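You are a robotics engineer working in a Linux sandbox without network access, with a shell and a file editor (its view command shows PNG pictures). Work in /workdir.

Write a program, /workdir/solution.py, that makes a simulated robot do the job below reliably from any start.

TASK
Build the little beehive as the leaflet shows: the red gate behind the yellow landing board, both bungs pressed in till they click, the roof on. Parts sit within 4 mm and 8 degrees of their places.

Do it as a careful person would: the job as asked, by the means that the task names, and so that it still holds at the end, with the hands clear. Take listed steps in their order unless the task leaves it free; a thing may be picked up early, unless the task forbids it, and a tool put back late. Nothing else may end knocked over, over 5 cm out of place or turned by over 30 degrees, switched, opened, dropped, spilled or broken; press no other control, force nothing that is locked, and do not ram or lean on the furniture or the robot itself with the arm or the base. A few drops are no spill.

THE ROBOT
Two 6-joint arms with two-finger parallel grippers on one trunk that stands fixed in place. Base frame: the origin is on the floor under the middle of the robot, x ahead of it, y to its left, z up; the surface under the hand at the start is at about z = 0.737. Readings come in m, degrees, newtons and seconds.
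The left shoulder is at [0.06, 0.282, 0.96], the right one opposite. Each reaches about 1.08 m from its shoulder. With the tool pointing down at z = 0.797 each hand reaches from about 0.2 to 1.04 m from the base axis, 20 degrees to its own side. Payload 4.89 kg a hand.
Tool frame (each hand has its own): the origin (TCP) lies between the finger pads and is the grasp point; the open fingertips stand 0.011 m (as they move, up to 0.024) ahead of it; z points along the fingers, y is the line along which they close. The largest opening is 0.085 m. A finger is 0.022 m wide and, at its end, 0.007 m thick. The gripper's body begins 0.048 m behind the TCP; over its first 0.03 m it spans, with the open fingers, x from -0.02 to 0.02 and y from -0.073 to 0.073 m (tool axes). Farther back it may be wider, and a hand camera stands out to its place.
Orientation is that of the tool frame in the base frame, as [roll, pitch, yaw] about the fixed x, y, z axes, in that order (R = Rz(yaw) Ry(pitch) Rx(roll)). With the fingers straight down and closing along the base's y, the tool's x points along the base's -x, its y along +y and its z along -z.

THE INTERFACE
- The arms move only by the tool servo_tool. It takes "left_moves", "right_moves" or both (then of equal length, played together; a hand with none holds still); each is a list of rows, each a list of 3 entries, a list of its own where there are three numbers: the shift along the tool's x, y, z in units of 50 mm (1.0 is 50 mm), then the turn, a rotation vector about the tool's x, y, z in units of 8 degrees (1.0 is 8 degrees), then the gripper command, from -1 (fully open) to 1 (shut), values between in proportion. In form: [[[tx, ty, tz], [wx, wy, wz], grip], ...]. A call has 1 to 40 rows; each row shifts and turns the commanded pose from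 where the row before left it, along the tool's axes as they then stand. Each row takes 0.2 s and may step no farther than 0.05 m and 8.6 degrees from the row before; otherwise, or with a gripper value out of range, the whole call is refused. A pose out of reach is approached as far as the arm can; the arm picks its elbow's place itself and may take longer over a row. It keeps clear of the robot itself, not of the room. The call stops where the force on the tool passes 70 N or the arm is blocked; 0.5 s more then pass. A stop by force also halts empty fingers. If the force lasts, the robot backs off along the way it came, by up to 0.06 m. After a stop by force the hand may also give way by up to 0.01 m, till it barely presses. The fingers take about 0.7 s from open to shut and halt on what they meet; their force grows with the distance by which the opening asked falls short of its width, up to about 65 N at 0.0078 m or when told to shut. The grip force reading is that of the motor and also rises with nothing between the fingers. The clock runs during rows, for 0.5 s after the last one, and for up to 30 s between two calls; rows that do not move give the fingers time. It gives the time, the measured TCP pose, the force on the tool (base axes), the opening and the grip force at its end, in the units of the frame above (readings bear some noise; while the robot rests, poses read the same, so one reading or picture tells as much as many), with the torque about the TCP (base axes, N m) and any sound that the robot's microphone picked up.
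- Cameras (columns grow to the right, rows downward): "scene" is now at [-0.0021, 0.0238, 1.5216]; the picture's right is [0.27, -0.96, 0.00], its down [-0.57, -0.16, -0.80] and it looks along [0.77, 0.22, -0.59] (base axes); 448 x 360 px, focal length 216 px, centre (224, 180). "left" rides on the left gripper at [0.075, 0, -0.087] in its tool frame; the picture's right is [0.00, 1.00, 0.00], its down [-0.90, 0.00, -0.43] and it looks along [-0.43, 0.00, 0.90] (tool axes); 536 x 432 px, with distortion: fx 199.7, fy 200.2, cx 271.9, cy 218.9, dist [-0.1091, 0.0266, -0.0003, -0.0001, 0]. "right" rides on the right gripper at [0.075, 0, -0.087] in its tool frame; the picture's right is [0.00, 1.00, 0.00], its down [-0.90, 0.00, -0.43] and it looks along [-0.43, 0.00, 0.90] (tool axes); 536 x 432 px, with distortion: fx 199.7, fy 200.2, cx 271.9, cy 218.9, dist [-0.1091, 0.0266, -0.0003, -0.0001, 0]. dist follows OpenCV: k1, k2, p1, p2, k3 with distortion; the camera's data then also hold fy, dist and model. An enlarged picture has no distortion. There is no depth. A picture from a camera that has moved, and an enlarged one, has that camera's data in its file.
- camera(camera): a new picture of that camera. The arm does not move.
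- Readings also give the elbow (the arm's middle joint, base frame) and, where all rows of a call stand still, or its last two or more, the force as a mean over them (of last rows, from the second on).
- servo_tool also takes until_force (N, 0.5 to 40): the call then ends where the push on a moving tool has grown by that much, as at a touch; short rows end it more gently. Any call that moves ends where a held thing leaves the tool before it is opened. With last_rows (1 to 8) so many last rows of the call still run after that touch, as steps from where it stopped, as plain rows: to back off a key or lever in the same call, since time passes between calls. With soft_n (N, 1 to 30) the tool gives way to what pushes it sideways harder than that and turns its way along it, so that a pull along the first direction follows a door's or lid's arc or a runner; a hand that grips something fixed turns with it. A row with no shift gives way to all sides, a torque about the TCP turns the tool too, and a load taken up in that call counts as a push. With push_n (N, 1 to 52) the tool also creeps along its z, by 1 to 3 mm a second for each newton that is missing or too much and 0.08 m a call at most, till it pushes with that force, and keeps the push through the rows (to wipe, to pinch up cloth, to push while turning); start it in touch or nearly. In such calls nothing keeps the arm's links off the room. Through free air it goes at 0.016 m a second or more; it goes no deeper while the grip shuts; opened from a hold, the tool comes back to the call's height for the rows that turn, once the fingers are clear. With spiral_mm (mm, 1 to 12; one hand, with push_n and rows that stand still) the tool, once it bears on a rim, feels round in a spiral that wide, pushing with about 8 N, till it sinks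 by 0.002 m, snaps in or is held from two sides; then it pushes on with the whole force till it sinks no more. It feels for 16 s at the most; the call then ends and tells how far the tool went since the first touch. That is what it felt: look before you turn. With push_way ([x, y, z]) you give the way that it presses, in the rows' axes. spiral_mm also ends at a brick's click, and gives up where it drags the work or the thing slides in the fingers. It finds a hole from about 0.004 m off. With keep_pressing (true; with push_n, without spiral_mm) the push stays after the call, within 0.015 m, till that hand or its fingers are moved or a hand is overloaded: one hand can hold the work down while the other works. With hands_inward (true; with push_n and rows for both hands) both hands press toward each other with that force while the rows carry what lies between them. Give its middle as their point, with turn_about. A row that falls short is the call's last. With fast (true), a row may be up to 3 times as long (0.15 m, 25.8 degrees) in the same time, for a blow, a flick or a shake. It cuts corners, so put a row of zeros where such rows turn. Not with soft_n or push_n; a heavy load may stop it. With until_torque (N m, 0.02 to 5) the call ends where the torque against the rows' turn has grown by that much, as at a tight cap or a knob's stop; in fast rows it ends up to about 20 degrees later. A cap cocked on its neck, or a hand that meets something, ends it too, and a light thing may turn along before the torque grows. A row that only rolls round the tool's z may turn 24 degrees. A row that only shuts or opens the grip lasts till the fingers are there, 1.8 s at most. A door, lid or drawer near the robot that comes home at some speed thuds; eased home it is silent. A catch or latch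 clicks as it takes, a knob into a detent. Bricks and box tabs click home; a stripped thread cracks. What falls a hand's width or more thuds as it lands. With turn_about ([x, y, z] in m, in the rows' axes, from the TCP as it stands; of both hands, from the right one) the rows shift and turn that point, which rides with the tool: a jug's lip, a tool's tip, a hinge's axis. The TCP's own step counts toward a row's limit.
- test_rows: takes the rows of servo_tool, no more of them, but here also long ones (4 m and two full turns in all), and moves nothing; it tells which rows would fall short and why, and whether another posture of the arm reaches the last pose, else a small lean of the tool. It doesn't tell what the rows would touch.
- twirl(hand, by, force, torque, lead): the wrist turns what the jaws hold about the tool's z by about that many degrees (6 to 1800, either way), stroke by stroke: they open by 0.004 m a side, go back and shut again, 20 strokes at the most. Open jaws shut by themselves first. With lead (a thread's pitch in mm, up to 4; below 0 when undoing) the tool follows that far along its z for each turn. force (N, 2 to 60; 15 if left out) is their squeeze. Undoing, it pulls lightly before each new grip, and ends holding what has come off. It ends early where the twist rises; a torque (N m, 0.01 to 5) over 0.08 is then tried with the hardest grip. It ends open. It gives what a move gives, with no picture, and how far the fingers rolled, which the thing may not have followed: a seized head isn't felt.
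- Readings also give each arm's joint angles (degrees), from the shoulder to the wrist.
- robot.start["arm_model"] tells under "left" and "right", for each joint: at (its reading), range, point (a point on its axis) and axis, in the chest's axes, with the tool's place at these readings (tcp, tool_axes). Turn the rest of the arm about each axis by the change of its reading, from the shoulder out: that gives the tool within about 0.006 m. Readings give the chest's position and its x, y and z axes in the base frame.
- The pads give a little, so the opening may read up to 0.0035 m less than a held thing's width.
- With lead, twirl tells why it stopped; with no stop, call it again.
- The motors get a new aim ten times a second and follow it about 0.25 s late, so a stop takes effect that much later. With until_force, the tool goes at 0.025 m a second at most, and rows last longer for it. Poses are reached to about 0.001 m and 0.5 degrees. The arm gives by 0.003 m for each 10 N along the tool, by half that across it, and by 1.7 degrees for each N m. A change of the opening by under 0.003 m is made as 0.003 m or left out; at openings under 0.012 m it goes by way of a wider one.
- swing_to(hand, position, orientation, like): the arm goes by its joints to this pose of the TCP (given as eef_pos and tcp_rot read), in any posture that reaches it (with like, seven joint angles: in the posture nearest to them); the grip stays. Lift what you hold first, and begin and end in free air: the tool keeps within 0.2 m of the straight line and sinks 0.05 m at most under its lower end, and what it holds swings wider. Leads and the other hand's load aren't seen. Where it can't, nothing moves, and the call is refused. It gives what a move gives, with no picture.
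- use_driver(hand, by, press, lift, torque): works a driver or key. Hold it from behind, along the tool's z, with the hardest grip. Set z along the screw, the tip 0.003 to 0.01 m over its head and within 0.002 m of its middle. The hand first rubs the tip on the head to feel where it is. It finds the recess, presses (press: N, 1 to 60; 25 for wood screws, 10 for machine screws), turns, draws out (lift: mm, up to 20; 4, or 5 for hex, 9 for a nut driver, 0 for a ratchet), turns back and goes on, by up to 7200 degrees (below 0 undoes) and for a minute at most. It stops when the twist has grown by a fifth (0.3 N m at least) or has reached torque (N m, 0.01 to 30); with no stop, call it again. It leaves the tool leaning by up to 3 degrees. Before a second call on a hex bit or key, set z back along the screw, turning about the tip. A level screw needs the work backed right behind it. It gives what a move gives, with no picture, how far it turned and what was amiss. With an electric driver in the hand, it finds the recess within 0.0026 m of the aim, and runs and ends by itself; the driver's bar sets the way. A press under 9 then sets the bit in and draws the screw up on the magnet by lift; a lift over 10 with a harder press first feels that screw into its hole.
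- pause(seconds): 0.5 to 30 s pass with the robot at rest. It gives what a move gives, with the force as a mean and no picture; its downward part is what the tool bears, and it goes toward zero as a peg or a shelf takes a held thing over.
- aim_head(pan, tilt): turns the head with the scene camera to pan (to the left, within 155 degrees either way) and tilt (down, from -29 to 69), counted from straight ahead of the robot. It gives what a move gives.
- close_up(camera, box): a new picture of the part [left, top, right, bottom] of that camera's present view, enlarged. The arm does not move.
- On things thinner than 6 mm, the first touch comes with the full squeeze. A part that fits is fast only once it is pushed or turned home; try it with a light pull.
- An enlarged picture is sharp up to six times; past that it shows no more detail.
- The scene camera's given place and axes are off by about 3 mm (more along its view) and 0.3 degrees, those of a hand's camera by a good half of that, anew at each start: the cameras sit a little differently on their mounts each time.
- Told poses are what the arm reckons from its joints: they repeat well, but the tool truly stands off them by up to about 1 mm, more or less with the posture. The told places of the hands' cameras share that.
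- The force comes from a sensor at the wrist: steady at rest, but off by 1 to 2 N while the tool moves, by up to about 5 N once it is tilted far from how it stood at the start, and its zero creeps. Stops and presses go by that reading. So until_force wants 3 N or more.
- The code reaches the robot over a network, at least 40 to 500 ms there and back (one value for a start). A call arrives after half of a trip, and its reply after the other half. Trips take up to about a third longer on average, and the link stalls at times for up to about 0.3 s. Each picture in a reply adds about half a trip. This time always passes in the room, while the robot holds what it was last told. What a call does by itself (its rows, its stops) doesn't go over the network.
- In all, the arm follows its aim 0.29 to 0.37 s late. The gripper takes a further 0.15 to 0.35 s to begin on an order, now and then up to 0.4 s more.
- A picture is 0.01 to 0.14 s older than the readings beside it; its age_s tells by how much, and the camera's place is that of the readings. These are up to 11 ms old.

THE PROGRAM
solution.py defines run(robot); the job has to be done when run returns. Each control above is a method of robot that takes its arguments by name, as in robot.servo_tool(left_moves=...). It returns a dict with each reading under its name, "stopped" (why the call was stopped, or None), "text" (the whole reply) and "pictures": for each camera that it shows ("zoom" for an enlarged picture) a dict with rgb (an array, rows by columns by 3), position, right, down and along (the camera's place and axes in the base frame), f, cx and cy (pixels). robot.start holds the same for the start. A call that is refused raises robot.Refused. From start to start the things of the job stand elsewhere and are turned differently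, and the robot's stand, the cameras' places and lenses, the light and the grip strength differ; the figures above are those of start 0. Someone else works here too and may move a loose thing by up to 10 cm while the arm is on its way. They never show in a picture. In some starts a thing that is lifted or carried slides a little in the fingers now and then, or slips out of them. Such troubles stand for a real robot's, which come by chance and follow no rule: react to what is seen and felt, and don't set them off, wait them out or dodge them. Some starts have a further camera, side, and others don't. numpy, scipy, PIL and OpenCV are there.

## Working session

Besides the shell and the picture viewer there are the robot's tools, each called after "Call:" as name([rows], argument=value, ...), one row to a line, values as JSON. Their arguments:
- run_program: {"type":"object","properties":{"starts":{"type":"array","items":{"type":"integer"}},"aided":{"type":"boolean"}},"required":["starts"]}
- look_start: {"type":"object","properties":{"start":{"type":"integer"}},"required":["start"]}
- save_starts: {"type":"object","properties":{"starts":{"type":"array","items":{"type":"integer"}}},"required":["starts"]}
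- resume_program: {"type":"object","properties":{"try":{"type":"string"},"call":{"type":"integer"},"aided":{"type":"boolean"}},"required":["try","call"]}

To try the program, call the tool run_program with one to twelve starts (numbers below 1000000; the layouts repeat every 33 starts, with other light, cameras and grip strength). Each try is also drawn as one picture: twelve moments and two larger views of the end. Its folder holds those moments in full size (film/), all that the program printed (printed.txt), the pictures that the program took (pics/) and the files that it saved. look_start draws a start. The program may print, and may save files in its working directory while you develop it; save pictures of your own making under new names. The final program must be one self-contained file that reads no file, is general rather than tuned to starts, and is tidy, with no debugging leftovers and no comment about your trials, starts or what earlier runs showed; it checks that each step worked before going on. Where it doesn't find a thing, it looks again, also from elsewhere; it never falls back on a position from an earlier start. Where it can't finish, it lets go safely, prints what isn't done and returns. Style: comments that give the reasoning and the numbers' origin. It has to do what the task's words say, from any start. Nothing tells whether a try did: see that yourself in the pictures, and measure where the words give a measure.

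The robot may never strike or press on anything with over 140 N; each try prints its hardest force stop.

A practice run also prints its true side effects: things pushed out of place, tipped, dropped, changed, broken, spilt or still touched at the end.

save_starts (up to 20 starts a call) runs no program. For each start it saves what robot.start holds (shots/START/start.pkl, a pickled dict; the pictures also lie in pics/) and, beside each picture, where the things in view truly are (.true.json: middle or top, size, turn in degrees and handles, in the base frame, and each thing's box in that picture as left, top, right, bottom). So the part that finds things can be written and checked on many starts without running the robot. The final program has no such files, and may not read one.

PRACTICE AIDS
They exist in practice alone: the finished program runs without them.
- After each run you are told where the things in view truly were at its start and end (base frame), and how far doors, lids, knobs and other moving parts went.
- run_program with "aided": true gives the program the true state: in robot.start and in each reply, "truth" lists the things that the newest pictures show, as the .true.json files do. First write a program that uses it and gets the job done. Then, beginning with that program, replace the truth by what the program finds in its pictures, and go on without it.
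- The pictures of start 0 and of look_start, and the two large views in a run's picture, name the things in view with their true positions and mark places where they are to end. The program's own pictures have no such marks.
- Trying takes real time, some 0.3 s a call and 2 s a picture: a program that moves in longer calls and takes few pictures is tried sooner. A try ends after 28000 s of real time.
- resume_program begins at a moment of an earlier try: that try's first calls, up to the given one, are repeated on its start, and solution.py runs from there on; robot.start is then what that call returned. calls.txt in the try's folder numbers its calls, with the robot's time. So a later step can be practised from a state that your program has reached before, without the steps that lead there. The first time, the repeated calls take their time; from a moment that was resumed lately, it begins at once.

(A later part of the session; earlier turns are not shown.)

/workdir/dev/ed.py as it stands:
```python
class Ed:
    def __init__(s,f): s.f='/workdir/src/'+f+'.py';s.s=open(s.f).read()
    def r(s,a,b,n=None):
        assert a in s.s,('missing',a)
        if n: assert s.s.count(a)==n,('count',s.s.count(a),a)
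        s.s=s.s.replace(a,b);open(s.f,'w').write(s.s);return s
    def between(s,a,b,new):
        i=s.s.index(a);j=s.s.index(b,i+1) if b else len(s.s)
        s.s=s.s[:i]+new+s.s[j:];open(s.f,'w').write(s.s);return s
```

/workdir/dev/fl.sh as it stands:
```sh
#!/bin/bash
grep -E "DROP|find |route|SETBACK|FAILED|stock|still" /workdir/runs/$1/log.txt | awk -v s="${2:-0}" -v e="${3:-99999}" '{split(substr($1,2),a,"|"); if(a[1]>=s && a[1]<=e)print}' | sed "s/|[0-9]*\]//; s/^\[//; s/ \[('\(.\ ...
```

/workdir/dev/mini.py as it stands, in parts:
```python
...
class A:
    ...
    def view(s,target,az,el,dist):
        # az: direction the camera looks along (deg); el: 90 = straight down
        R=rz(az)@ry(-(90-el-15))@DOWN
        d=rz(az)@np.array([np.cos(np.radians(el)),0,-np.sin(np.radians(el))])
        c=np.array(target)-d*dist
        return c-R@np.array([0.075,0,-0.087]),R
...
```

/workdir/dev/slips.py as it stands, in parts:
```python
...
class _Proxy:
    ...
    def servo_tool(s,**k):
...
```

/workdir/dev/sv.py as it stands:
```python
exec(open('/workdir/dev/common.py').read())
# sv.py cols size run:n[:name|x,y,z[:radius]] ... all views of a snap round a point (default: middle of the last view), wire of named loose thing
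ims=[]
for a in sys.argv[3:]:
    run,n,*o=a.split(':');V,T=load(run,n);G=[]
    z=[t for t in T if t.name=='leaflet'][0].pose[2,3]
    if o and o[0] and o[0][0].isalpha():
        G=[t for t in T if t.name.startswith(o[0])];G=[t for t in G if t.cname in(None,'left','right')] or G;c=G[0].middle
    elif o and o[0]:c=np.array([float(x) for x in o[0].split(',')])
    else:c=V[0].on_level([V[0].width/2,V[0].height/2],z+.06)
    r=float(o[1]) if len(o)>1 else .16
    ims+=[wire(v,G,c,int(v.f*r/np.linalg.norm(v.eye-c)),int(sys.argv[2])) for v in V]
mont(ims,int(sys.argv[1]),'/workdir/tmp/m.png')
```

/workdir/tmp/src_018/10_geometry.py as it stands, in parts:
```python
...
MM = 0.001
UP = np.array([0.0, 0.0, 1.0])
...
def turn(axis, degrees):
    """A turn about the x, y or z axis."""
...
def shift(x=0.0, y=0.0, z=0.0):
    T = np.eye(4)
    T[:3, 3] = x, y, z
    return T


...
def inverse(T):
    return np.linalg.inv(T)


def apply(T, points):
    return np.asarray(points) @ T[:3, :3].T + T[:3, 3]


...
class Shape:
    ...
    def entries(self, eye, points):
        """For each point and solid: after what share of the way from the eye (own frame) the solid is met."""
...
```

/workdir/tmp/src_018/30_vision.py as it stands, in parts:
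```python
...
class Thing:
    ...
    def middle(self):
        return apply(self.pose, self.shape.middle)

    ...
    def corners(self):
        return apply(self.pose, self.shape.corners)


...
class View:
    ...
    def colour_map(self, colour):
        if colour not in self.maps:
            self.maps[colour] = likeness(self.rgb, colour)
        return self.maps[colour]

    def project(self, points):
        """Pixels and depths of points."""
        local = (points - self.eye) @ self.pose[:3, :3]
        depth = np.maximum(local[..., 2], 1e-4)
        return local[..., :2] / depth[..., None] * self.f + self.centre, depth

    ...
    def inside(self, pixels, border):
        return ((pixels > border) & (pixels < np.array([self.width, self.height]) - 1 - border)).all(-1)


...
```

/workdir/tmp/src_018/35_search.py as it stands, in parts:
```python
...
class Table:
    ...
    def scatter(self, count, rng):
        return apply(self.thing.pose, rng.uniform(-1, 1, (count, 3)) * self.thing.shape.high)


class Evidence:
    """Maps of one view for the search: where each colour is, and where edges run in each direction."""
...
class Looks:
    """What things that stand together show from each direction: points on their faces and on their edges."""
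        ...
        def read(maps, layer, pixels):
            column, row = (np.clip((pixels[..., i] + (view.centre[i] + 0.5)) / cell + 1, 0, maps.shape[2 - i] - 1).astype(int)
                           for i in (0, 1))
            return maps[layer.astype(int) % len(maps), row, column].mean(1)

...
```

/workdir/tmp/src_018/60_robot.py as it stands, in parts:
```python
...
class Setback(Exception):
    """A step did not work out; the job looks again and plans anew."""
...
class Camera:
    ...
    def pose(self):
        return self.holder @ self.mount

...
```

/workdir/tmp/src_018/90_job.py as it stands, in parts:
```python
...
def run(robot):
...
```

Call:
run_program(starts=[132,134,136,138,143])

```text
start 132: the program ran to its end; ended at 1203 s after 718 calls; force stops 0; side effects: none; picture: runs/019_start132/film.png
truly, at the start (base frame, m): hive floor middle [0.782, 0.174, 0.802], turned -88.0 degrees; end wall middle [0.682, -0.053, 0.796], turned -79.0 degrees; end wall middle [0.707, -0.186, 0.796], turned -79.0 degrees; plain long wall middle [0.651, -0.128, 0.796], turned -79.0 degrees; numbered long wall middle [0.602, -0.137, 0.796], turned -79.0 degrees; entrance gate middle [0.637, 0.066, 0.784], turned -68.0 degrees; wax frame middle [0.889, -0.007, 0.808], turned -91.0 degrees; wax frame middle [0.888, -0.041, 0.808], turned -91.0 degrees; wax frame middle [0.888, -0.075, 0.808], turned -91.0 degrees; wax frame middle [0.887, -0.109, 0.808], turned -91.0 degrees; wax frame middle [0.887, -0.143, 0.808], turned -91.0 degrees; queen excluder middle [0.886, -0.175, 0.802], turned -91.0 degrees; syrup feeder middle [0.886, -0.215, 0.808], turned -91.0 degrees; crown board middle [0.592, 0.485, 0.743], turned -84.0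 degrees; hive roof middle [0.824, 0.52, 0.772], turned -79.0 degrees; cork bung middle [0.631, 0.314, 0.741], turned -86.0 degrees
truly, at the end (base frame, m): hive floor middle [0.782, 0.174, 0.802], turned -88.0 degrees; end wall middle [0.794, 0.288, 0.806], turned -178.0 degrees; end wall middle [0.801, 0.06, 0.806], turned 2.0 degrees; plain long wall middle [0.858, 0.177, 0.806], turned -88.0 degrees; numbered long wall middle [0.732, 0.174, 0.806], turned -88.0 degrees; entrance gate middle [0.717, 0.214, 0.794], turned -88.0 degrees; wax frame middle [0.795, 0.232, 0.814], turned -88.0 degrees; wax frame middle [0.794, 0.201, 0.814], turned -88.0 degrees; wax frame middle [0.796, 0.17, 0.814], turned -88.0 degrees; wax frame middle [0.798, 0.139, 0.814], turned 92.0 degrees; queen excluder middle [0.798, 0.118, 0.808], turned -88.0 degrees; syrup feeder middle [0.798, 0.094, 0.814], turned -89.0 degrees; crown board middle [0.798, 0.175, 0.876], turned -88.0 degrees; hive roof middle [0.824, 0.52, 0.772], turned -79.0 degrees; cork bung middle [0.796, 0.25, 0.875], turned -165.0 degrees; cork bung middle [0.78, 0.107, 0.882], turned 98.0 degrees
drop 4 gate
Setback: the gate slipped out of the fingers
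drop 5 frame
Setback: the frame slipped out of the fingers
drop 9 frame
Setback: the frame slipped out of the fingers
drop 10 excluder
Setback: the excluder slipped out of the fingers
Setback: the excluder has not been found
Setback: the fingers missed the excluder
drop 13 bung
Setback: the bung slipped out of the fingers
drop 14 bung
Setback: the bung slipped out of the fingers
Setback: the bung has not been found
Setback: the bung has not been found
Setback: the bung has not been found
Setback: the bung has not been found
FAILED 14

start 134: the program ran to its end; ended at 1350 s after 640 calls; force stops 0; side effects: none; picture: runs/019_start134/film.png
truly, at the start (base frame, m): hive floor middle [0.807, 0.178, 0.808], turned -166.0 degrees; end wall middle [0.684, -0.037, 0.802], turned -81.0 degrees; end wall middle [0.706, -0.172, 0.802], turned -81.0 degrees; plain long wall middle [0.65, -0.112, 0.802], turned -81.0 degrees; numbered long wall middle [0.602, -0.12, 0.802], turned -81.0 degrees; entrance gate middle [0.579, 0.181, 0.74], turned 107.0 degrees; wax frame middle [0.86, -0.003, 0.814], turned -77.0 degrees; wax frame middle [0.867, -0.036, 0.814], turned -77.0 degrees; wax frame middle [0.875, -0.069, 0.814], turned -77.0 degrees; wax frame middle [0.883, -0.103, 0.814], turned -77.0 degrees; wax frame middle [0.89, -0.136, 0.814], turned -77.0 degrees; queen excluder middle [0.898, -0.167, 0.808], turned -77.0 degrees; syrup feeder middle [0.907, -0.206, 0.814], turned -77.0 degrees; crown board middle [0.574, 0.54, 0.749], turned -78.0 degrees; hive roof middle [0.797, 0.515, 0.778], turned -87.0 degrees; cork bung middle [0.532, 0.274, 0.747], turned 144.0 degrees
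truly, at the end (base frame, m): hive floor middle [0.808, 0.178, 0.808], turned -166.0 degrees; end wall middle [0.922, 0.191, 0.812], turned 104.0 degrees; end wall middle [0.701, 0.135, 0.812], turned 104.0 degrees; plain long wall middle [0.828, 0.104, 0.812], turned -166.0 degrees; numbered long wall middle [0.797, 0.227, 0.812], turned -166.0 degrees; entrance gate middle [0.832, 0.249, 0.8], turned -166.0 degrees; wax frame middle [0.897, 0.184, 0.82], turned -166.0 degrees; wax frame middle [0.867, 0.177, 0.82], turned -166.0 degrees; wax frame middle [0.837, 0.17, 0.82], turned 14.0 degrees; wax frame middle [0.807, 0.161, 0.82], turned -166.0 degrees; wax frame middle [0.777, 0.153, 0.82], turned 14.0 degrees; queen excluder middle [0.757, 0.15, 0.814], turned 14.0 degrees; syrup feeder middle [0.734, 0.143, 0.82], turned 14.0 degrees; crown board middle [0.812, 0.164, 0.882], turned -166.0 degrees; hive roof middle [0.812, 0.164, 0.902], turned -166.0 degrees; cork bung middle [0.739, 0.146, 0.881], turned 45.0 degrees
drop 0 end wall
Setback: the end wall slipped out of the fingers
drop 4 gate
Setback: the gate slipped out of the fingers
drop 6 frame
Setback: the frame slipped out of the fingers
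drop 7 frame
Setback: the frame slipped out of the fingers
drop 14 bung
Setback: the bung slipped out of the fingers
drop 15 roof
Setback: the roof slipped out of the fingers

start 136: the program ran to its end; ended at 1093 s after 544 calls; force stops 0; side effects: none; picture: runs/019_start136/film.png
truly, at the start (base frame, m): hive floor middle [0.718, 0.207, 0.805], turned 177.0 degrees; end wall middle [0.663, -0.083, 0.8], turned -88.0 degrees; end wall middle [0.668, -0.219, 0.8], turned -88.0 degrees; plain long wall middle [0.62, -0.153, 0.8], turned -88.0 degrees; numbered long wall middle [0.571, -0.155, 0.8], turned -88.0 degrees; entrance gate middle [0.482, 0.119, 0.787], turned -64.0 degrees; wax frame middle [0.792, 0.048, 0.811], turned -86.0 degrees; wax frame middle [0.794, 0.014, 0.811], turned -86.0 degrees; wax frame middle [0.796, -0.02, 0.811], turned -86.0 degrees; wax frame middle [0.798, -0.054, 0.811], turned -86.0 degrees; wax frame middle [0.8, -0.088, 0.811], turned -86.0 degrees; queen excluder middle [0.803, -0.12, 0.805], turned -86.0 degrees; syrup feeder middle [0.805, -0.16, 0.811], turned -86.0 degrees; crown board middle [0.533, 0.543, 0.746], turned -91.0 degrees; hive roof middle [0.741, 0.482, 0.776], turned -83.0 degrees; cork bung middle [0.583, 0.343, 0.744], turned -84.0 degrees
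truly, at the end (base frame, m): hive floor middle [0.718, 0.207, 0.805], turned 176.0 degrees; end wall middle [0.831, 0.184, 0.81], turned -94.0 degrees; end wall middle [0.604, 0.2, 0.81], turned 86.0 degrees; plain long wall middle [0.714, 0.131, 0.81], turned 176.0 degrees; numbered long wall middle [0.723, 0.257, 0.81], turned 176.0 degrees; entrance gate middle [0.764, 0.267, 0.797], turned 176.0 degrees; wax frame middle [0.805, 0.186, 0.817], turned 176.0 degrees; wax frame middle [0.775, 0.189, 0.817], turned 176.0 degrees; wax frame middle [0.744, 0.189, 0.817], turned 176.0 degrees; wax frame middle [0.713, 0.192, 0.817], turned 176.0 degrees; wax frame middle [0.681, 0.195, 0.817], turned 176.0 degrees; queen excluder middle [0.661, 0.196, 0.811], turned -4.0 degrees; syrup feeder middle [0.637, 0.198, 0.817], turned -4.0 degrees; crown board middle [0.718, 0.192, 0.88], turned 176.0 degrees; hive roof middle [0.717, 0.192, 0.899], turned 176.0 degrees; cork bung middle [0.643, 0.198, 0.879], turned -162.0 degrees
drop 0 end wall
Setback: the end wall slipped out of the fingers
Setback: the end wall slipped out of the fingers
drop 10 excluder
Setback: the excluder slipped out of the fingers
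drop 11 feeder
Setback: the feeder slipped out of the fingers

start 138: the program ran to its end; ended at 1217 s after 642 calls; force stops 0; side effects: none; picture: runs/019_start138/film.png
truly, at the start (base frame, m): hive floor middle [0.745, 0.186, 0.801], turned -89.0 degrees; end wall middle [0.775, -0.076, 0.796], turned -123.0 degrees; end wall middle [0.702, -0.191, 0.796], turned -123.0 degrees; plain long wall middle [0.701, -0.109, 0.796], turned -123.0 degrees; numbered long wall middle [0.659, -0.083, 0.796], turned -123.0 degrees; entrance gate middle [0.573, 0.094, 0.783], turned -76.0 degrees; wax frame middle [0.908, -0.015, 0.807], turned -90.0 degrees; wax frame middle [0.908, -0.049, 0.807], turned -90.0 degrees; wax frame middle [0.908, -0.083, 0.807], turned -90.0 degrees; wax frame middle [0.907, -0.117, 0.807], turned -90.0 degrees; wax frame middle [0.907, -0.151, 0.807], turned -90.0 degrees; queen excluder middle [0.907, -0.183, 0.801], turned -90.0 degrees; syrup feeder middle [0.907, -0.223, 0.807], turned -90.0 degrees; crown board middle [0.627, 0.508, 0.742], turned -85.0 degrees; hive roof middle [0.834, 0.515, 0.772], turned -91.0 degrees; cork bung middle [0.616, 0.259, 0.74], turned 87.0 degrees
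truly, at the end (base frame, m): hive floor middle [0.744, 0.188, 0.801], turned -89.0 degrees; end wall middle [0.758, 0.302, 0.806], turned 1.0 degrees; end wall middle [0.761, 0.074, 0.806], turned -179.0 degrees; plain long wall middle [0.82, 0.19, 0.806], turned -89.0 degrees; numbered long wall middle [0.694, 0.188, 0.806], turned -89.0 degrees; entrance gate middle [0.68, 0.228, 0.793], turned -89.0 degrees; wax frame middle [0.757, 0.276, 0.813], turned -89.0 degrees; wax frame middle [0.759, 0.245, 0.813], turned -89.0 degrees; wax frame middle [0.758, 0.214, 0.813], turned 91.0 degrees; wax frame middle [0.758, 0.183, 0.813], turned -89.0 degrees; wax frame middle [0.76, 0.152, 0.813], turned -89.0 degrees; queen excluder middle [0.76, 0.132, 0.807], turned -89.0 degrees; syrup feeder middle [0.76, 0.108, 0.813], turned -89.0 degrees; crown board middle [0.759, 0.189, 0.875], turned 91.0 degrees; hive roof middle [0.76, 0.189, 0.895], turned 91.0 degrees; cork bung middle [0.758, 0.264, 0.874], turned 77.0 degrees
drop 4 gate
Setback: the gate slipped out of the fingers
drop 7 frame
Setback: the frame slipped out of the fingers
drop 9 frame
Setback: the frame slipped out of the fingers
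drop 11 feeder
Setback: the feeder slipped out of the fingers
drop 12 crown board
Setback: the crown board slipped out of the fingers
drop 13 bung
Setback: the bung slipped out of the fingers

start 143: the program ran to its end; ended at 1023 s after 533 calls; force stops 0; side effects: none; picture: runs/019_start143/film.png
truly, at the start (base frame, m): hive floor middle [0.76, 0.083, 0.816], turned -99.0 degrees; end wall middle [0.759, -0.178, 0.81], turned -105.0 degrees; end wall middle [0.725, -0.31, 0.81], turned -105.0 degrees; plain long wall middle [0.698, -0.233, 0.81], turned -105.0 degrees; numbered long wall middle [0.651, -0.22, 0.81], turned -105.0 degrees; entrance gate middle [0.559, 0.016, 0.798], turned -82.0 degrees; wax frame middle [0.872, -0.111, 0.822], turned -83.0 degrees; wax frame middle [0.876, -0.145, 0.822], turned -83.0 degrees; wax frame middle [0.88, -0.179, 0.822], turned -83.0 degrees; wax frame middle [0.884, -0.213, 0.822], turned -83.0 degrees; wax frame middle [0.889, -0.246, 0.822], turned -83.0 degrees; queen excluder middle [0.893, -0.278, 0.816], turned -83.0 degrees; syrup feeder middle [0.898, -0.318, 0.822], turned -83.0 degrees; crown board middle [0.614, 0.391, 0.757], turned -86.0 degrees; hive roof middle [0.824, 0.403, 0.786], turned -94.0 degrees; cork bung middle [0.578, 0.166, 0.755], turned -130.0 degrees
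truly, at the end (base frame, m): hive floor middle [0.759, 0.084, 0.816], turned -98.0 degrees; end wall middle [0.79, 0.195, 0.82], turned 172.0 degrees; end wall middle [0.757, -0.031, 0.82], turned 172.0 degrees; plain long wall middle [0.834, 0.073, 0.82], turned -98.0 degrees; numbered long wall middle [0.709, 0.092, 0.82], turned -98.0 degrees; entrance gate middle [0.702, 0.134, 0.808], turned -98.0 degrees; wax frame middle [0.785, 0.168, 0.828], turned -99.0 degrees; wax frame middle [0.781, 0.137, 0.828], turned -99.0 degrees; wax frame middle [0.778, 0.107, 0.828], turned -99.0 degrees; wax frame middle [0.772, 0.076, 0.828], turned -99.0 degrees; wax frame middle [0.768, 0.045, 0.828], turned -99.0 degrees; queen excluder middle [0.766, 0.025, 0.822], turned -99.0 degrees; syrup feeder middle [0.763, 0.002, 0.828], turned 81.0 degrees; crown board middle [0.774, 0.081, 0.89], turned 82.0 degrees; hive roof middle [0.776, 0.082, 0.91], turned -98.0 degrees; cork bung middle [0.785, 0.155, 0.889], turned -165.0 degrees
drop 9 frame
Setback: the frame slipped out of the fingers
drop 11 feeder
Setback: the feeder slipped out of the fingers
drop 15 roof
Setback: the roof slipped out of the fingers
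```

```bash
cd /workdir && sed -n '/===== 14/,$p' runs/019_start132/log.txt | grep -E "search|find|snap|still" | cut -c1-150 | head -32; n=$(sed -n '/===== 14/,$p' runs/019_start132/log.txt | grep -oP "snap \K\d+(?= stock)" | sed -n 2p); python3 dev/sv.py 6 260 019_start132:$n:0.78,0.107,0.882:0.05 019_start132:$((n+1)):0.78,0.107,0.882:0.05
```

```text
[1036|167] snap 88 study bung [1.] sd (0.8 0.9 0.9 | 0.73 0.66 1.44) dpart (0.5 -0.3 0.0 | 0.48 -0.17 0.45) view (-0.4 0.2 -0.1 | 0.02 0.05 0.02)
[1063|168] search bung [(0.25, 0.01), (0.26, 0.01), (0.25, 0.01), (0.34, 0.02), (0.34, 0.02), (0.36, 0.02)]
[1063|168] search bung [(0.13, 0.0)]
[1063|169] search bung [(0.32, 0.02), (0.31, 0.02), (0.07, 0.0), (0.36, 0.02), (0.35, 0.02), (0.05, 0.0)]
[1063|169] search bung [(0.25, 0.01), (0.45, 0.03), (0.45, 0.03), (0.27, 0.01), (0.16, 0.0), (0.11, 0.0)]
[1063|169] find bung False 0.45 fallen None [1227.32   45.92  745.21] [-0.37  0.32 -0.87]
[1063|169] snap 89 stock
[1073|172] search bung [(0.09, 0.0), (0.1, 0.0), (0.11, 0.0), (0.08, 0.0), (0.1, 0.0), (0.13, 0.0)]
[1073|172] search bung [(0.05, 0.0)]
[1073|174] search bung [(0.36, 0.02), (0.44, 0.03), (0.38, 0.02), (0.38, 0.03), (0.33, 0.02), (0.35, 0.02)]
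[1073|175] search bung [(0.4, 0.03), (0.28, 0.01), (0.15, 0.0), (0.39, 0.03), (0.2, 0.0), (0.2, 0.01)]
[1073|175] find bung False 0.4 fallen None [935.77  19.14 929.25] [-0.13 -0.48  0.86]
[1073|175] snap 90 stock
[1087|176] search bung [(0.21, 0.01), (0.22, 0.01), (0.22, 0.01), (0.21, 0.01), (0.2, 0.01), (0.22, 0.01)]
[1087|176] search bung [(0.05, 0.0)]
[1087|178] search bung [(0.31, 0.03), (0.35, 0.04), (0.31, 0.03), (0.3, 0.03), (0.29, 0.03), (0.28, 0.02)]
[1087|178] search bung [(0.35, 0.04), (0.33, 0.03), (0.33, 0.03), (0.35, 0.04), (0.1, 0.0), (0.13, 0.01)]
[1087|178] find bung False 0.35 fallen None [1226.61   33.91  747.86] [0.25 0.57 0.78]
[1087|179] snap 91 stock
[1095|179] search bung [(0.25, 0.01), (0.25, 0.01), (0.26, 0.01), (0.25, 0.01), (0.2, 0.01), (0.24, 0.01)]
[1095|180] search bung [(0.11, 0.0)]
[1095|180] search bung [(0.29, 0.01), (0.42, 0.03), (0.05, 0.0), (0.18, 0.01), (0.35, 0.02), (0.31, 0.01)]
[1095|181] search bung [(0.42, 0.03), (0.41, 0.03), (0.42, 0.03), (0.43, 0.03), (0.17, 0.0), (0.24, 0.01)]
[1095|181] find bung False 0.42 fallen None [1219.71   10.93  743.32] [0.11 0.52 0.85]
[1095|181] snap 92 stock
[1105|183] search bung [(0.13, 0.0), (0.09, 0.0), (0.12, 0.0), (0.09, 0.0), (0.11, 0.0), (0.11, 0.0)]
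[1105|183] search bung [(0.07, 0.0)]
[1105|185] search bung [(0.37, 0.02), (0.46, 0.04), (0.33, 0.02), (0.38, 0.02), (0.4, 0.03), (0.29, 0.01)]
[1105|186] search bung [(0.46, 0.04), (0.29, 0.01), (0.29, 0.01), (0.44, 0.03), (0.2, 0.0), (0.19, 0.01)]
[1105|186] find bung False 0.46 fallen None [925.91   8.28 935.36] [-0.16 -0.48  0.86]
[1105|186] snap 93 stock
[1120|187] search bung [(0.18, 0.01), (0.22, 0.01), (0.17, 0.01), (0.16, 0.01), (0.21, 0.01), (0.14, 0.01)]
```

View /workdir/tmp/m.png

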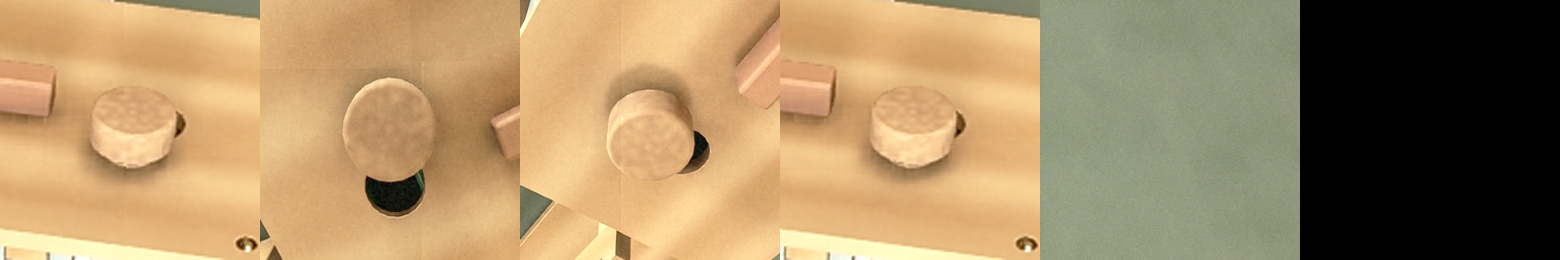

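```bash
cd /workdir && cat dev/ft.py | cut -c1-420; grep -n "def entries" -A16 src/10_geometry.py; dev/fl.sh 019_start132 700 900 | grep -oP "\d+ find excluder[^;]*;\d+ snap \d+"
```

```text
exec(open('/workdir/dev/common.py').read())
import os
exec(os.environ.get('X',''))
def note(*a):pass
C=[('014_start17',45,'frame',(.84,-.176,.876)),('015_start52',51,'frame',(.87,-.02,.88)),('015_start52',58,'excluder',None),('015_start52',61,'excluder',None),('015_start52',64,'excluder',None),('015_start52',67,'excluder',None),('015_start34',7,'end wall',(.69,-.085,.806)),
('015_start42',16,'plain long wall',(.731,.242,.761)),('015_start50',64,'crown board',(.836,.088,.881)),('015_start50',88,'roof',(.849,.079,.902)),('015_start33',82,'crown board',(.643,.324,.766))]
import re
for run in ('015_start33','015_start52','015_start36'):
    L=open(f'/workdir/runs/{run}/log.txt').read()
    for m in re.finditer(r"find (gate|frame|feeder|[a-z]* long wall) True \S+ fallen None \[([^\]]*)\](?:.*\n)+?.*snap (\d+) stock",L):
        c=(run,int(m.group(3)),m.group(1),tuple(float(x)/1000 for x in m.group(2).split()))
        if c[:2] not in [d[:2] for d in C]:C.append(c)
ims=[]
for k,(run,n,name,true) in enumerate(C):
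    if k%2!=int(sys.argv[1]):continue
    V,T=load(run,n);c=[t for t in T if t.name==name and t.cname is None]
    g=c[0] if c else Thing(name,shape_named(name),place());T=[t for t in T if t is not g]
    z=[t for t in T if t.name=='leaflet'][0].pose[2,3];tb=Table(load(run,3)[0][0],z)
    near=np.r_[(true or (.78,.19))[:2],z];out=[]
    for s in range(3):
        g.pose=turn('z',-70 if name=='excluder' else s*40)
        t0=time.time();f=search([g],V,T,tb,np.random.default_rng(s),True,near);g.pose=f.pose
        out.append(f'{f.quality:.2f}/{f.weight:.2f} '+(f'd{np.linalg.norm(g.middle-true)*1000:.0f}' if true else str((g.middle*1000).round()))+f' z{g.pose[2,2]:.1f}')
    print(run,n,name,f'{time.time()-t0:.0f}s',' | '.join(out),flush=True)
219:    def entries(self, eye, points):
220-        """For each point and solid: after what share of the way from the eye (own frame) the solid is met."""
221-        at_eye = self.planes[:, :3] @ eye + self.planes[:, 3]
222-        rate = (points - eye) @ self.planes[:, :3].T
223-        crossing = -at_eye / np.where(np.abs(rate) < 1e-12, 1e-12, rate)
224-        enter = np.maximum.reduceat(np.where(rate < 0, crossing, 0.0), self.first_planes, axis=1)
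225-        leave = np.minimum.reduceat(np.where(rate < 0, np.inf, crossing), self.first_planes, axis=1)
226-        return np.where(np.maximum(enter, 0) < leave, enter, np.inf)
227-
228-    def hides(self, eye, points):
229-        """Which of the points (own frame) lie behind this shape, seen from the eye."""
230-        hidden = np.zeros(len(points), bool)
231-        near = np.linalg.norm(np.cross(unit(points - eye), self.middle - eye), axis=1) < self.radius
232-        if near.any():
233-            hidden[near] = (self.entries(eye, points[near]) < 1).any(1)
234-        return hidden
235-
702 find excluder False 0.24 fallen None [1114.59 -407.48 786.47] [-0. 0. 1.];702 snap 59
711 find excluder False 0.52 fallen None [1258.13 -229.4 802.14] [-0. -0.48 0.88];711 snap 60
724 find excluder True 0.66 fallen None [818.9 125.82 786.48] [-0. 0. 1.];724 snap 61
761 find excluder False 0.66 fallen hive floor [797.7 120.73 809.3 ] [-0.04 0.01 1. ];761 snap 64
772 find excluder False 0.32 fallen None [1038.86 104.67 892.58] [-0.5 0.86 0.02];772 snap 65
793 find excluder True 0.55 fallen hive floor [799.27 118.72 805.44] [ 0.05 -0.03 1. ];793 snap 66
```

```bash
cd /workdir && cat > tmp/e10.py <<'EOF'
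import sys; sys.path.insert(0,'/workdir/dev')
from ed import Ed
s=Ed('35_search')
s.between('''def guesses(things''','''    tilting = np.array''','''def grounds(points, things, table):
    """For each point, the height of the highest thing there."""
    feet = points * [1, 1, 0] + UP * table.height
    eye = feet.mean(0) + 100 * UP  # so high that its rays are plumb
    shares = [thing.shape.entries(apply(inverse(thing.pose), eye), apply(inverse(thing.pose), feet)).min(1) for thing in things]
    return table.height + 100 * (1 - np.min(shares, axis=0, initial=1))


def first_guesses(things, looks, evidence, table, rng, fallen, near):
    """Random turns and middles: most of them where colours are unexplained, or under the place of a fall."""
    perched = fallen and len(evidence) > 1  # it takes two views to tell that a thing lies on top of another
    middles = table.scatter(1000000 if perched else 200000, rng)
    if near is not None:
        middles = middles[np.argsort(np.linalg.norm(middles - near, axis=1))[:len(middles) // 10]]  # some 18 cm round it
    if perched:
        middles[:, 2] += rng.uniform(0, 0.2, len(middles))
    else:
        middles[:, 2] += 15 * MM if fallen else looks.middle[2] - looks.corners[:, 2].min()
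    wanted = {solid.colour for thing in things for solid in thing.shape.solids}
    promise = np.ones(len(middles))
    for each in evidence:
        colour = np.max([each.view.colour_map(c) * ~each.taken[c] for c in wanted], axis=0)
        pixels, depth = each.view.project(middles)
        seen = each.view.inside(pixels, 0)
        if seen.any():
            width = 1 + 2 * int(0.25 * looks.radius * each.view.f / np.median(depth[seen]))
            shares = cv2.blur(colour, (width, width))[tuple(pixels[seen, ::-1].astype(int).T)]
            promise[seen] *= 1 + (10 if perched else 1e4) * shares ** 2
    middles = middles[rng.choice(len(middles), 18000 if perched else 8100, p=promise / promise.sum())]
    if perched:
        below = (things[0].middle + rng.normal(0, 30 * MM, (9000, 3))) * [1, 1, 0]
        middles = np.vstack([middles, below + UP * (table.height + rng.uniform(0, 0.25, (9000, 1)))])
    count = len(middles)
    turns = Rotation.from_rotvec(rng.uniform(0, 2 * np.pi, (count, 1)) * UP).as_matrix()
    if fallen:
        turns = turns @ rng.choice(things[0].shape.rests, count)
        turns[::2] = Rotation.from_quat(rng.normal(size=(count // 2, 4))).as_matrix()  # it may lean on something
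        turns[::3] = Rotation.from_rotvec(rng.normal(0, 0.4, (count // 3, 3))).as_matrix() @ things[0].pose[:3, :3]
    if perched:  # what is in the air is let down on whatever lies under its middle
        resting = grounds(middles, evidence[0].others, table) + looks.heights(turns)
        middles[:, 2] = np.minimum(middles[:, 2], resting + looks.radius * rng.uniform(-1, 1, count).clip(0))
    return turns, middles


def guesses(things, views, others, table, rng, fallen, near):
    """The likeliest poses of things that stand on the table as one body, or lie any way up if fallen.

    Thousands of random guesses are scored; the best breed nearby ones, while
    the maps that they are scored on get sharper.
    """
    looks = Looks(things, rng)
    evidence = [Evidence(view, others, table) for view in views]
    turns, middles = first_guesses(things, looks, evidence, table, rng, fallen, near)
''')
s.r('''        resting = table.height - (turns[:, 2] @ (looks.corners - looks.middle).T).min(1)
        middles[:, 2] = np.maximum(middles[:, 2], resting) if perched else resting
''','''        resting = table.height + looks.heights(turns)
        middles[:, 2] = np.maximum(middles[:, 2], resting) if fallen and len(views) > 1 else resting
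''')
s.r('''    def _learn(self, direction):''','''    def heights(self, turns):
        """For each turn: how far the middle is then above the lowest corner."""
        return -(turns[:, 2] @ (self.corners - self.middle).T).min(1)

    def _learn(self, direction):''')
EOF
python3 - <<'EOF'
s=open('/workdir/dev/ft.py').read()
s=s.replace("C=[(","C=[('019_start132',90,'bung',(.78,.107,.882)),('019_start132',93,'bung',(.78,.107,.882)),(",1)
s=s.replace("'excluder',None","'excluder',(.77,.2,.88)")
s=s.replace("'015_start36')","'015_start36','019_start134','019_start136','019_start138')").replace("(gate|frame|","(bung|excluder|gate|frame|")
s=s.replace("c=[t for t in T if t.name==name and t.cname is None]","c=[t for t in T if t.name==name and t.cname is None and (name!='bung' or np.linalg.norm(t.middle-true)<.02)]")
s=s.replace("g.pose=turn('z',-70 if name=='excluder' else s*40)","g.pose=shift(*(np.array(true)+np.random.default_rng(k+s).normal(0,.025,3)))@turn('z',-70 if name=='excluder' else s*40)")
s=s.replace("""out.append(f'{f.quality:.2f}/{f.weight:.2f} '+""","""out.append(f'{f.quality:.2f} '+""").replace("+f' z{g.pose[2,2]:.1f}'","")
s=s.replace("print(run,n,name,f'{time.time()-t0:.0f}s',' | '.join(out),flush=True)","print(run[-3:],n,name[:5],*out,end='; ',flush=True)")
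open('/workdir/dev/ft.py','w').write(s)
EOF
python3 tmp/e10.py; export OMP_NUM_THREADS=1; time (python3 dev/ft.py 0 > tmp/a.txt 2>&1 & python3 dev/ft.py 1 > tmp/b.txt 2>&1; wait); cat tmp/a.txt tmp/b.txt
```

```text
132 90 bung 0.90 d1 0.90 d1 0.92 d1; t17 45 frame 0.81 d0 0.81 d0 0.82 d0; t52 58 exclu 0.82 d16 0.82 d16 0.82 d16; t52 64 exclu 0.57 d60 0.62 d55 0.61 d55; t34 7 end w 0.87 d4 0.87 d4 0.87 d4; t50 64 crown 0.94 d0 0.94 d16 0.94 d0; t33 82 crown 0.95 d0 0.95 d0 0.95 d0; t33 26 numbe 0.92 d0 0.92 d0 0.92 d0; t33 75 feede 0.73 d0 0.73 d0 0.73 d0; t52 5 gate 0.93 d0 0.93 d0 0.93 d0; t36 5 gate 0.88 d0 0.88 d0 0.88 d0; 134 28 gate 0.91 d0 0.91 d0 0.91 d0; 134 80 bung 0.97 d2 0.97 d2 0.97 d2; 138 24 gate 0.93 d0 0.93 d0 0.93 d0; 138 53 frame 0.80 d0 0.80 d0 0.80 d0; 138 78 bung 0.91 d0 0.94 d0 0.93 d0; 132 93 bung 0.89 d1 0.89 d1 0.88 d1; t52 51 frame 0.88 d0 0.87 d0 0.88 d0; t52 61 exclu 0.58 d14 0.60 d54 0.89 d16; t52 67 exclu 0.52 d56 0.85 d17 0.42 d63; t42 16 plain 0.97 d1 0.97 d1 0.97 d1; t50 88 roof 0.81 d1 0.81 d1 0.81 d1; t33 18 plain 0.88 d0 0.89 d0 0.89 d0; t33 35 gate 0.91 d0 0.91 d0 0.91 d0; t33 83 bung 0.76 d188 0.73 d180 0.63 d184; t52 40 frame 0.80 d0 0.80 d0 0.80 d0; 134 5 gate 0.97 d0 0.98 d0 0.98 d0; 134 48 frame 0.89 d0 0.89 d0 0.89 d0; 136 56 exclu 0.98 d0 0.98 d0 0.98 d0; 138 40 frame 0.82 d0 0.82 d0 0.82 d0; 138 64 feede 0.69 d0 0.69 d0 0.69 d0; 
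real	3m11.986s
user	5m49.810s
sys	0m21.203s
```

```bash
cd /workdir && cat > tmp/e11.py <<'EOF'
import sys; sys.path.insert(0,'/workdir/dev')
from ed import Ed
j=Ed('90_job')
j.r('''raise Setback(f"no arm can bring the {part.name} to its place")''','''raise part.trouble("is beyond the arms' means")''')
j.r('''raise Setback(f"the fingers missed the {part.name}")''','''raise part.trouble("was missed by the fingers")''')
j.r('''raise Setback(f"the {part.name} caught on something")''','''raise part.trouble("caught on something")''')
j.r('''is beyond the arms' means''','''cannot be brought to its place''')
r=Ed('70_room')
r.r('''    def seat(self):''','''    def trouble(self, what):
        """A setback with this part. One that has fallen may lie otherwise than it seemed, so it is searched for anew."""
        return Setback(f"the {self.name} {what}", self if self.fallen and not self.carrier else None)

    def seat(self):''')
b=Ed('60_robot')
b.r('''            reply = self.body.robot.servo_tool(**{self.side + "_moves": rows[first:first + 40]}, **options)
''','''            reply = self.body.call("servo_tool", **{self.side + "_moves": rows[first:first + 40]}, **options)
''')
b.r('''self.body.robot.close_up(camera=self.name, box=edges)''','''self.body.call("close_up", camera=self.name, box=edges)''')
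b.r('''    def hear(self, reply):''','''    def call(self, control, **arguments):
        try:
            return getattr(self.robot, control)(**arguments)
        except self.robot.Refused as why:
            raise Setback(f"{control} was refused: {why}") from why

    def hear(self, reply):''')
j=Ed('90_job')
j.r("except (Setback, robot.Refused) as why:","except Setback as why:")
EOF
python3 tmp/e11.py; for f in runs/01[689]*/log.txt; do echo -n "$(grep -c 'push_n.*\(snap\|click\)' $f) "; done; echo; grep -h "push_n.*\(snap\|click\)" runs/01[689]*/log.txt | grep -oP "'push_n': \d+" | sort | uniq -c; cat src/10_geometry.py | sed -n 1,137p
```

```text
2 2 2 2 2 2 2 2 2 2 2 2 2 2 2 2 2 2 1 2 2 2 2 
      8 'push_n': 22
     25 'push_n': 32
     11 'push_n': 42
      1 'push_n': 52
import collections
import functools
import heapq
import itertools

import cv2
import numpy as np
from scipy import ndimage
from scipy.spatial import ConvexHull
from scipy.spatial.transform import Rotation

MM = 0.001
UP = np.array([0.0, 0.0, 1.0])


# ----------------------------------------------------------------------------
# Poses (4 x 4 matrices, metres; angles in degrees unless said otherwise)
# ----------------------------------------------------------------------------

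def turn(axis, degrees):
    """A turn about the x, y or z axis."""
    i = "xyz".index(axis)
    j, k = (i + 1) % 3, (i + 2) % 3
    c, s = np.cos(np.radians(degrees)), np.sin(np.radians(degrees))
    T = np.eye(4)
    T[j, j], T[j, k], T[k, j], T[k, k] = c, -s, s, c
    return T


def shift(x=0.0, y=0.0, z=0.0):
    T = np.eye(4)
    T[:3, 3] = x, y, z
    return T


def pose_of(R, p):
    T = np.eye(4)
    T[:3, :3], T[:3, 3] = R, p
    return T


def inverse(T):
    return np.linalg.inv(T)


def apply(T, points):
    return np.asarray(points) @ T[:3, :3].T + T[:3, 3]


def unit(v):
    return v / np.maximum(np.linalg.norm(v, axis=-1, keepdims=True), 1e-12)


def dots(a, b):
    return np.einsum("...i,...i->...", a, b)


def frame_along(z, x=(0.6, 0.8, 0.01)):
    """A rotation matrix with this z axis, and its x axis as near as may be to the one given."""
    z = unit(np.asarray(z, float))
    y = unit(np.cross(z, x))
    return np.c_[np.cross(y, z), y, z]


def nudge(step, pivot):
    """The motion for a step [shift, rotation vector in radians] about a pivot."""
    R = Rotation.from_rotvec(step[3:]).as_matrix()
    return pose_of(R, pivot + step[:3] - R @ pivot)


def step_between(A, B, pivot):
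    """The step about a pivot that takes pose A to pose B."""
    M = B @ inverse(A)
    return np.r_[apply(M, pivot) - pivot, Rotation.from_matrix(M[:3, :3]).as_rotvec()]


def apart(A, B, point=(0, 0, 0)):
    """How far two poses differ: (metres at a point of theirs, degrees)."""
    step = step_between(A, B, apply(A, point))
    return np.linalg.norm(step[:3]), np.degrees(np.linalg.norm(step[3:]))


def line(A, B, metres, degrees=7.0):
    """Poses on the straight way from A (left out) to B, in steps no longer than given."""
    step = step_between(A, B, A[:3, 3])
    far, angle = apart(A, B)
    n = int(max(1, np.ceil(far / metres), np.ceil(angle / degrees)))
    return np.array([nudge(step * (i + 1) / n, A[:3, 3]) @ A for i in range(n)])


def heading(T):
    return np.degrees(np.arctan2(T[1, 0], T[0, 0]))


def spread(across, up, tilt, yaw):
    """Standard deviations of a step, from millimetres and degrees."""
    return np.r_[across * MM, across * MM, up * MM, np.radians([tilt, tilt, yaw])]


# ----------------------------------------------------------------------------
# Shapes: unions of convex solids, with sampled edges for the cameras and
# boxes for the clearance checks. They are written down in millimetres.
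# ----------------------------------------------------------------------------

class Solid:
    """The convex solid between two rings of corners."""

    def __init__(self, ring_a, ring_b, colour, bevel=0.0):
        n = len(ring_a)
        self.corners = np.vstack([ring_a, ring_b]) * MM
        self.colour, self.bevel = colour, bevel * MM
        faces = [[i, (i + 1) % n, n + (i + 1) % n, n + i] for i in range(n)]
        faces += [list(range(n)), list(range(n, 2 * n))]
        planes = []
        for face in faces:
            ring = self.corners[face]
            middle = ring.mean(0)
            normal = unit(np.cross(ring - middle, np.roll(ring, -1, 0) - middle).sum(0))
            normal *= np.sign(normal @ (middle - self.corners.mean(0)))
            planes.append(np.r_[normal, -normal @ middle])
        self.planes = np.array(planes)
        self.edges = []  # (corner, corner, face, face)
        for i in range(n):
            j = (i + 1) % n
            self.edges += [(i, j, i, n), (n + i, n + j, i, n + 1), (j, n + j, i, j)]

    def holds(self, points):
        return (points @ self.planes[:, :3].T + self.planes[:, 3]).max(-1) < 0


def prism(outline, axis, low, high, colour, bevel=0.0):
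    """A convex outline (in the two other axes, in xyz order) drawn out along an axis."""
    outline = np.array(outline, float)
    rings = [np.insert(outline, "xyz".index(axis), level, axis=1) for level in (low, high)]
    return Solid(*rings, colour, bevel)
```

```bash
cd /workdir && ls && wc -l src/* && cat dev/build.py
```

```text
dev
mont.py
pics
runs
shots
solution.py
src
start0
tmp
   243 src/10_geometry.py
   150 src/20_parts.py
    41 src/25_hand.py
   284 src/30_vision.py
   325 src/35_search.py
   141 src/40_reach.py
   176 src/50_grasps.py
   203 src/60_robot.py
   277 src/70_room.py
   400 src/80_planner.py
   390 src/90_job.py
  2630 total
import sys,glob
# build.py [final] [extra files...] : src/*.py (+ debug helpers) -> solution.py
s=''.join(open(f).read() for f in sorted(glob.glob('/workdir/src/*.py')))
if sys.argv[1:2]==['final']: s=''.join(l for l in s.splitlines(True) if not l.rstrip().endswith('#D'))
else:
    for f in ['/workdir/dev/debug.py']+sys.argv[1:]: s+='\n\n'+open(f).read()
open('/workdir/solution.py','w').write(s)
compile(s,'solution.py','exec')
print(len(s.splitlines()),'lines')
```

```bash
cd /workdir && python3 dev/build.py && time OMP_NUM_THREADS=1 timeout 560 python3 dev/mock.py 0 9 17 2>&1 | tail -30
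```

```text
2675 lines
0 7s 0 L0.0 L0.1 L0.3 L0.3 L1.2 L1.7 L1.4 L1.4 R1.4 R0.8 R1.6 R0.6 L0.6 L0.0 L0.0 L0.0
9 10s 0 L0.1 L0.1 L0.3 L2.6 LRL9.7 LRL8.5 RL3.5 L1.7 L1.2 L1.4 L1.4 L0.9 L2.1 L2.0 L0.6 L0.3 L0.0 L0.2
17 8s 0 mv(-20,-20,-18:3.5 b1) R0.1 R0.6 L0.3 L0.3 L1.2 R1.6 R1.1 R1.1 R1.1 R0.8 R1.7 R1.4 L0.6 L0.3 L0.3 L0.2
real	0m25.516s
user	0m24.699s
sys	0m0.634s
```

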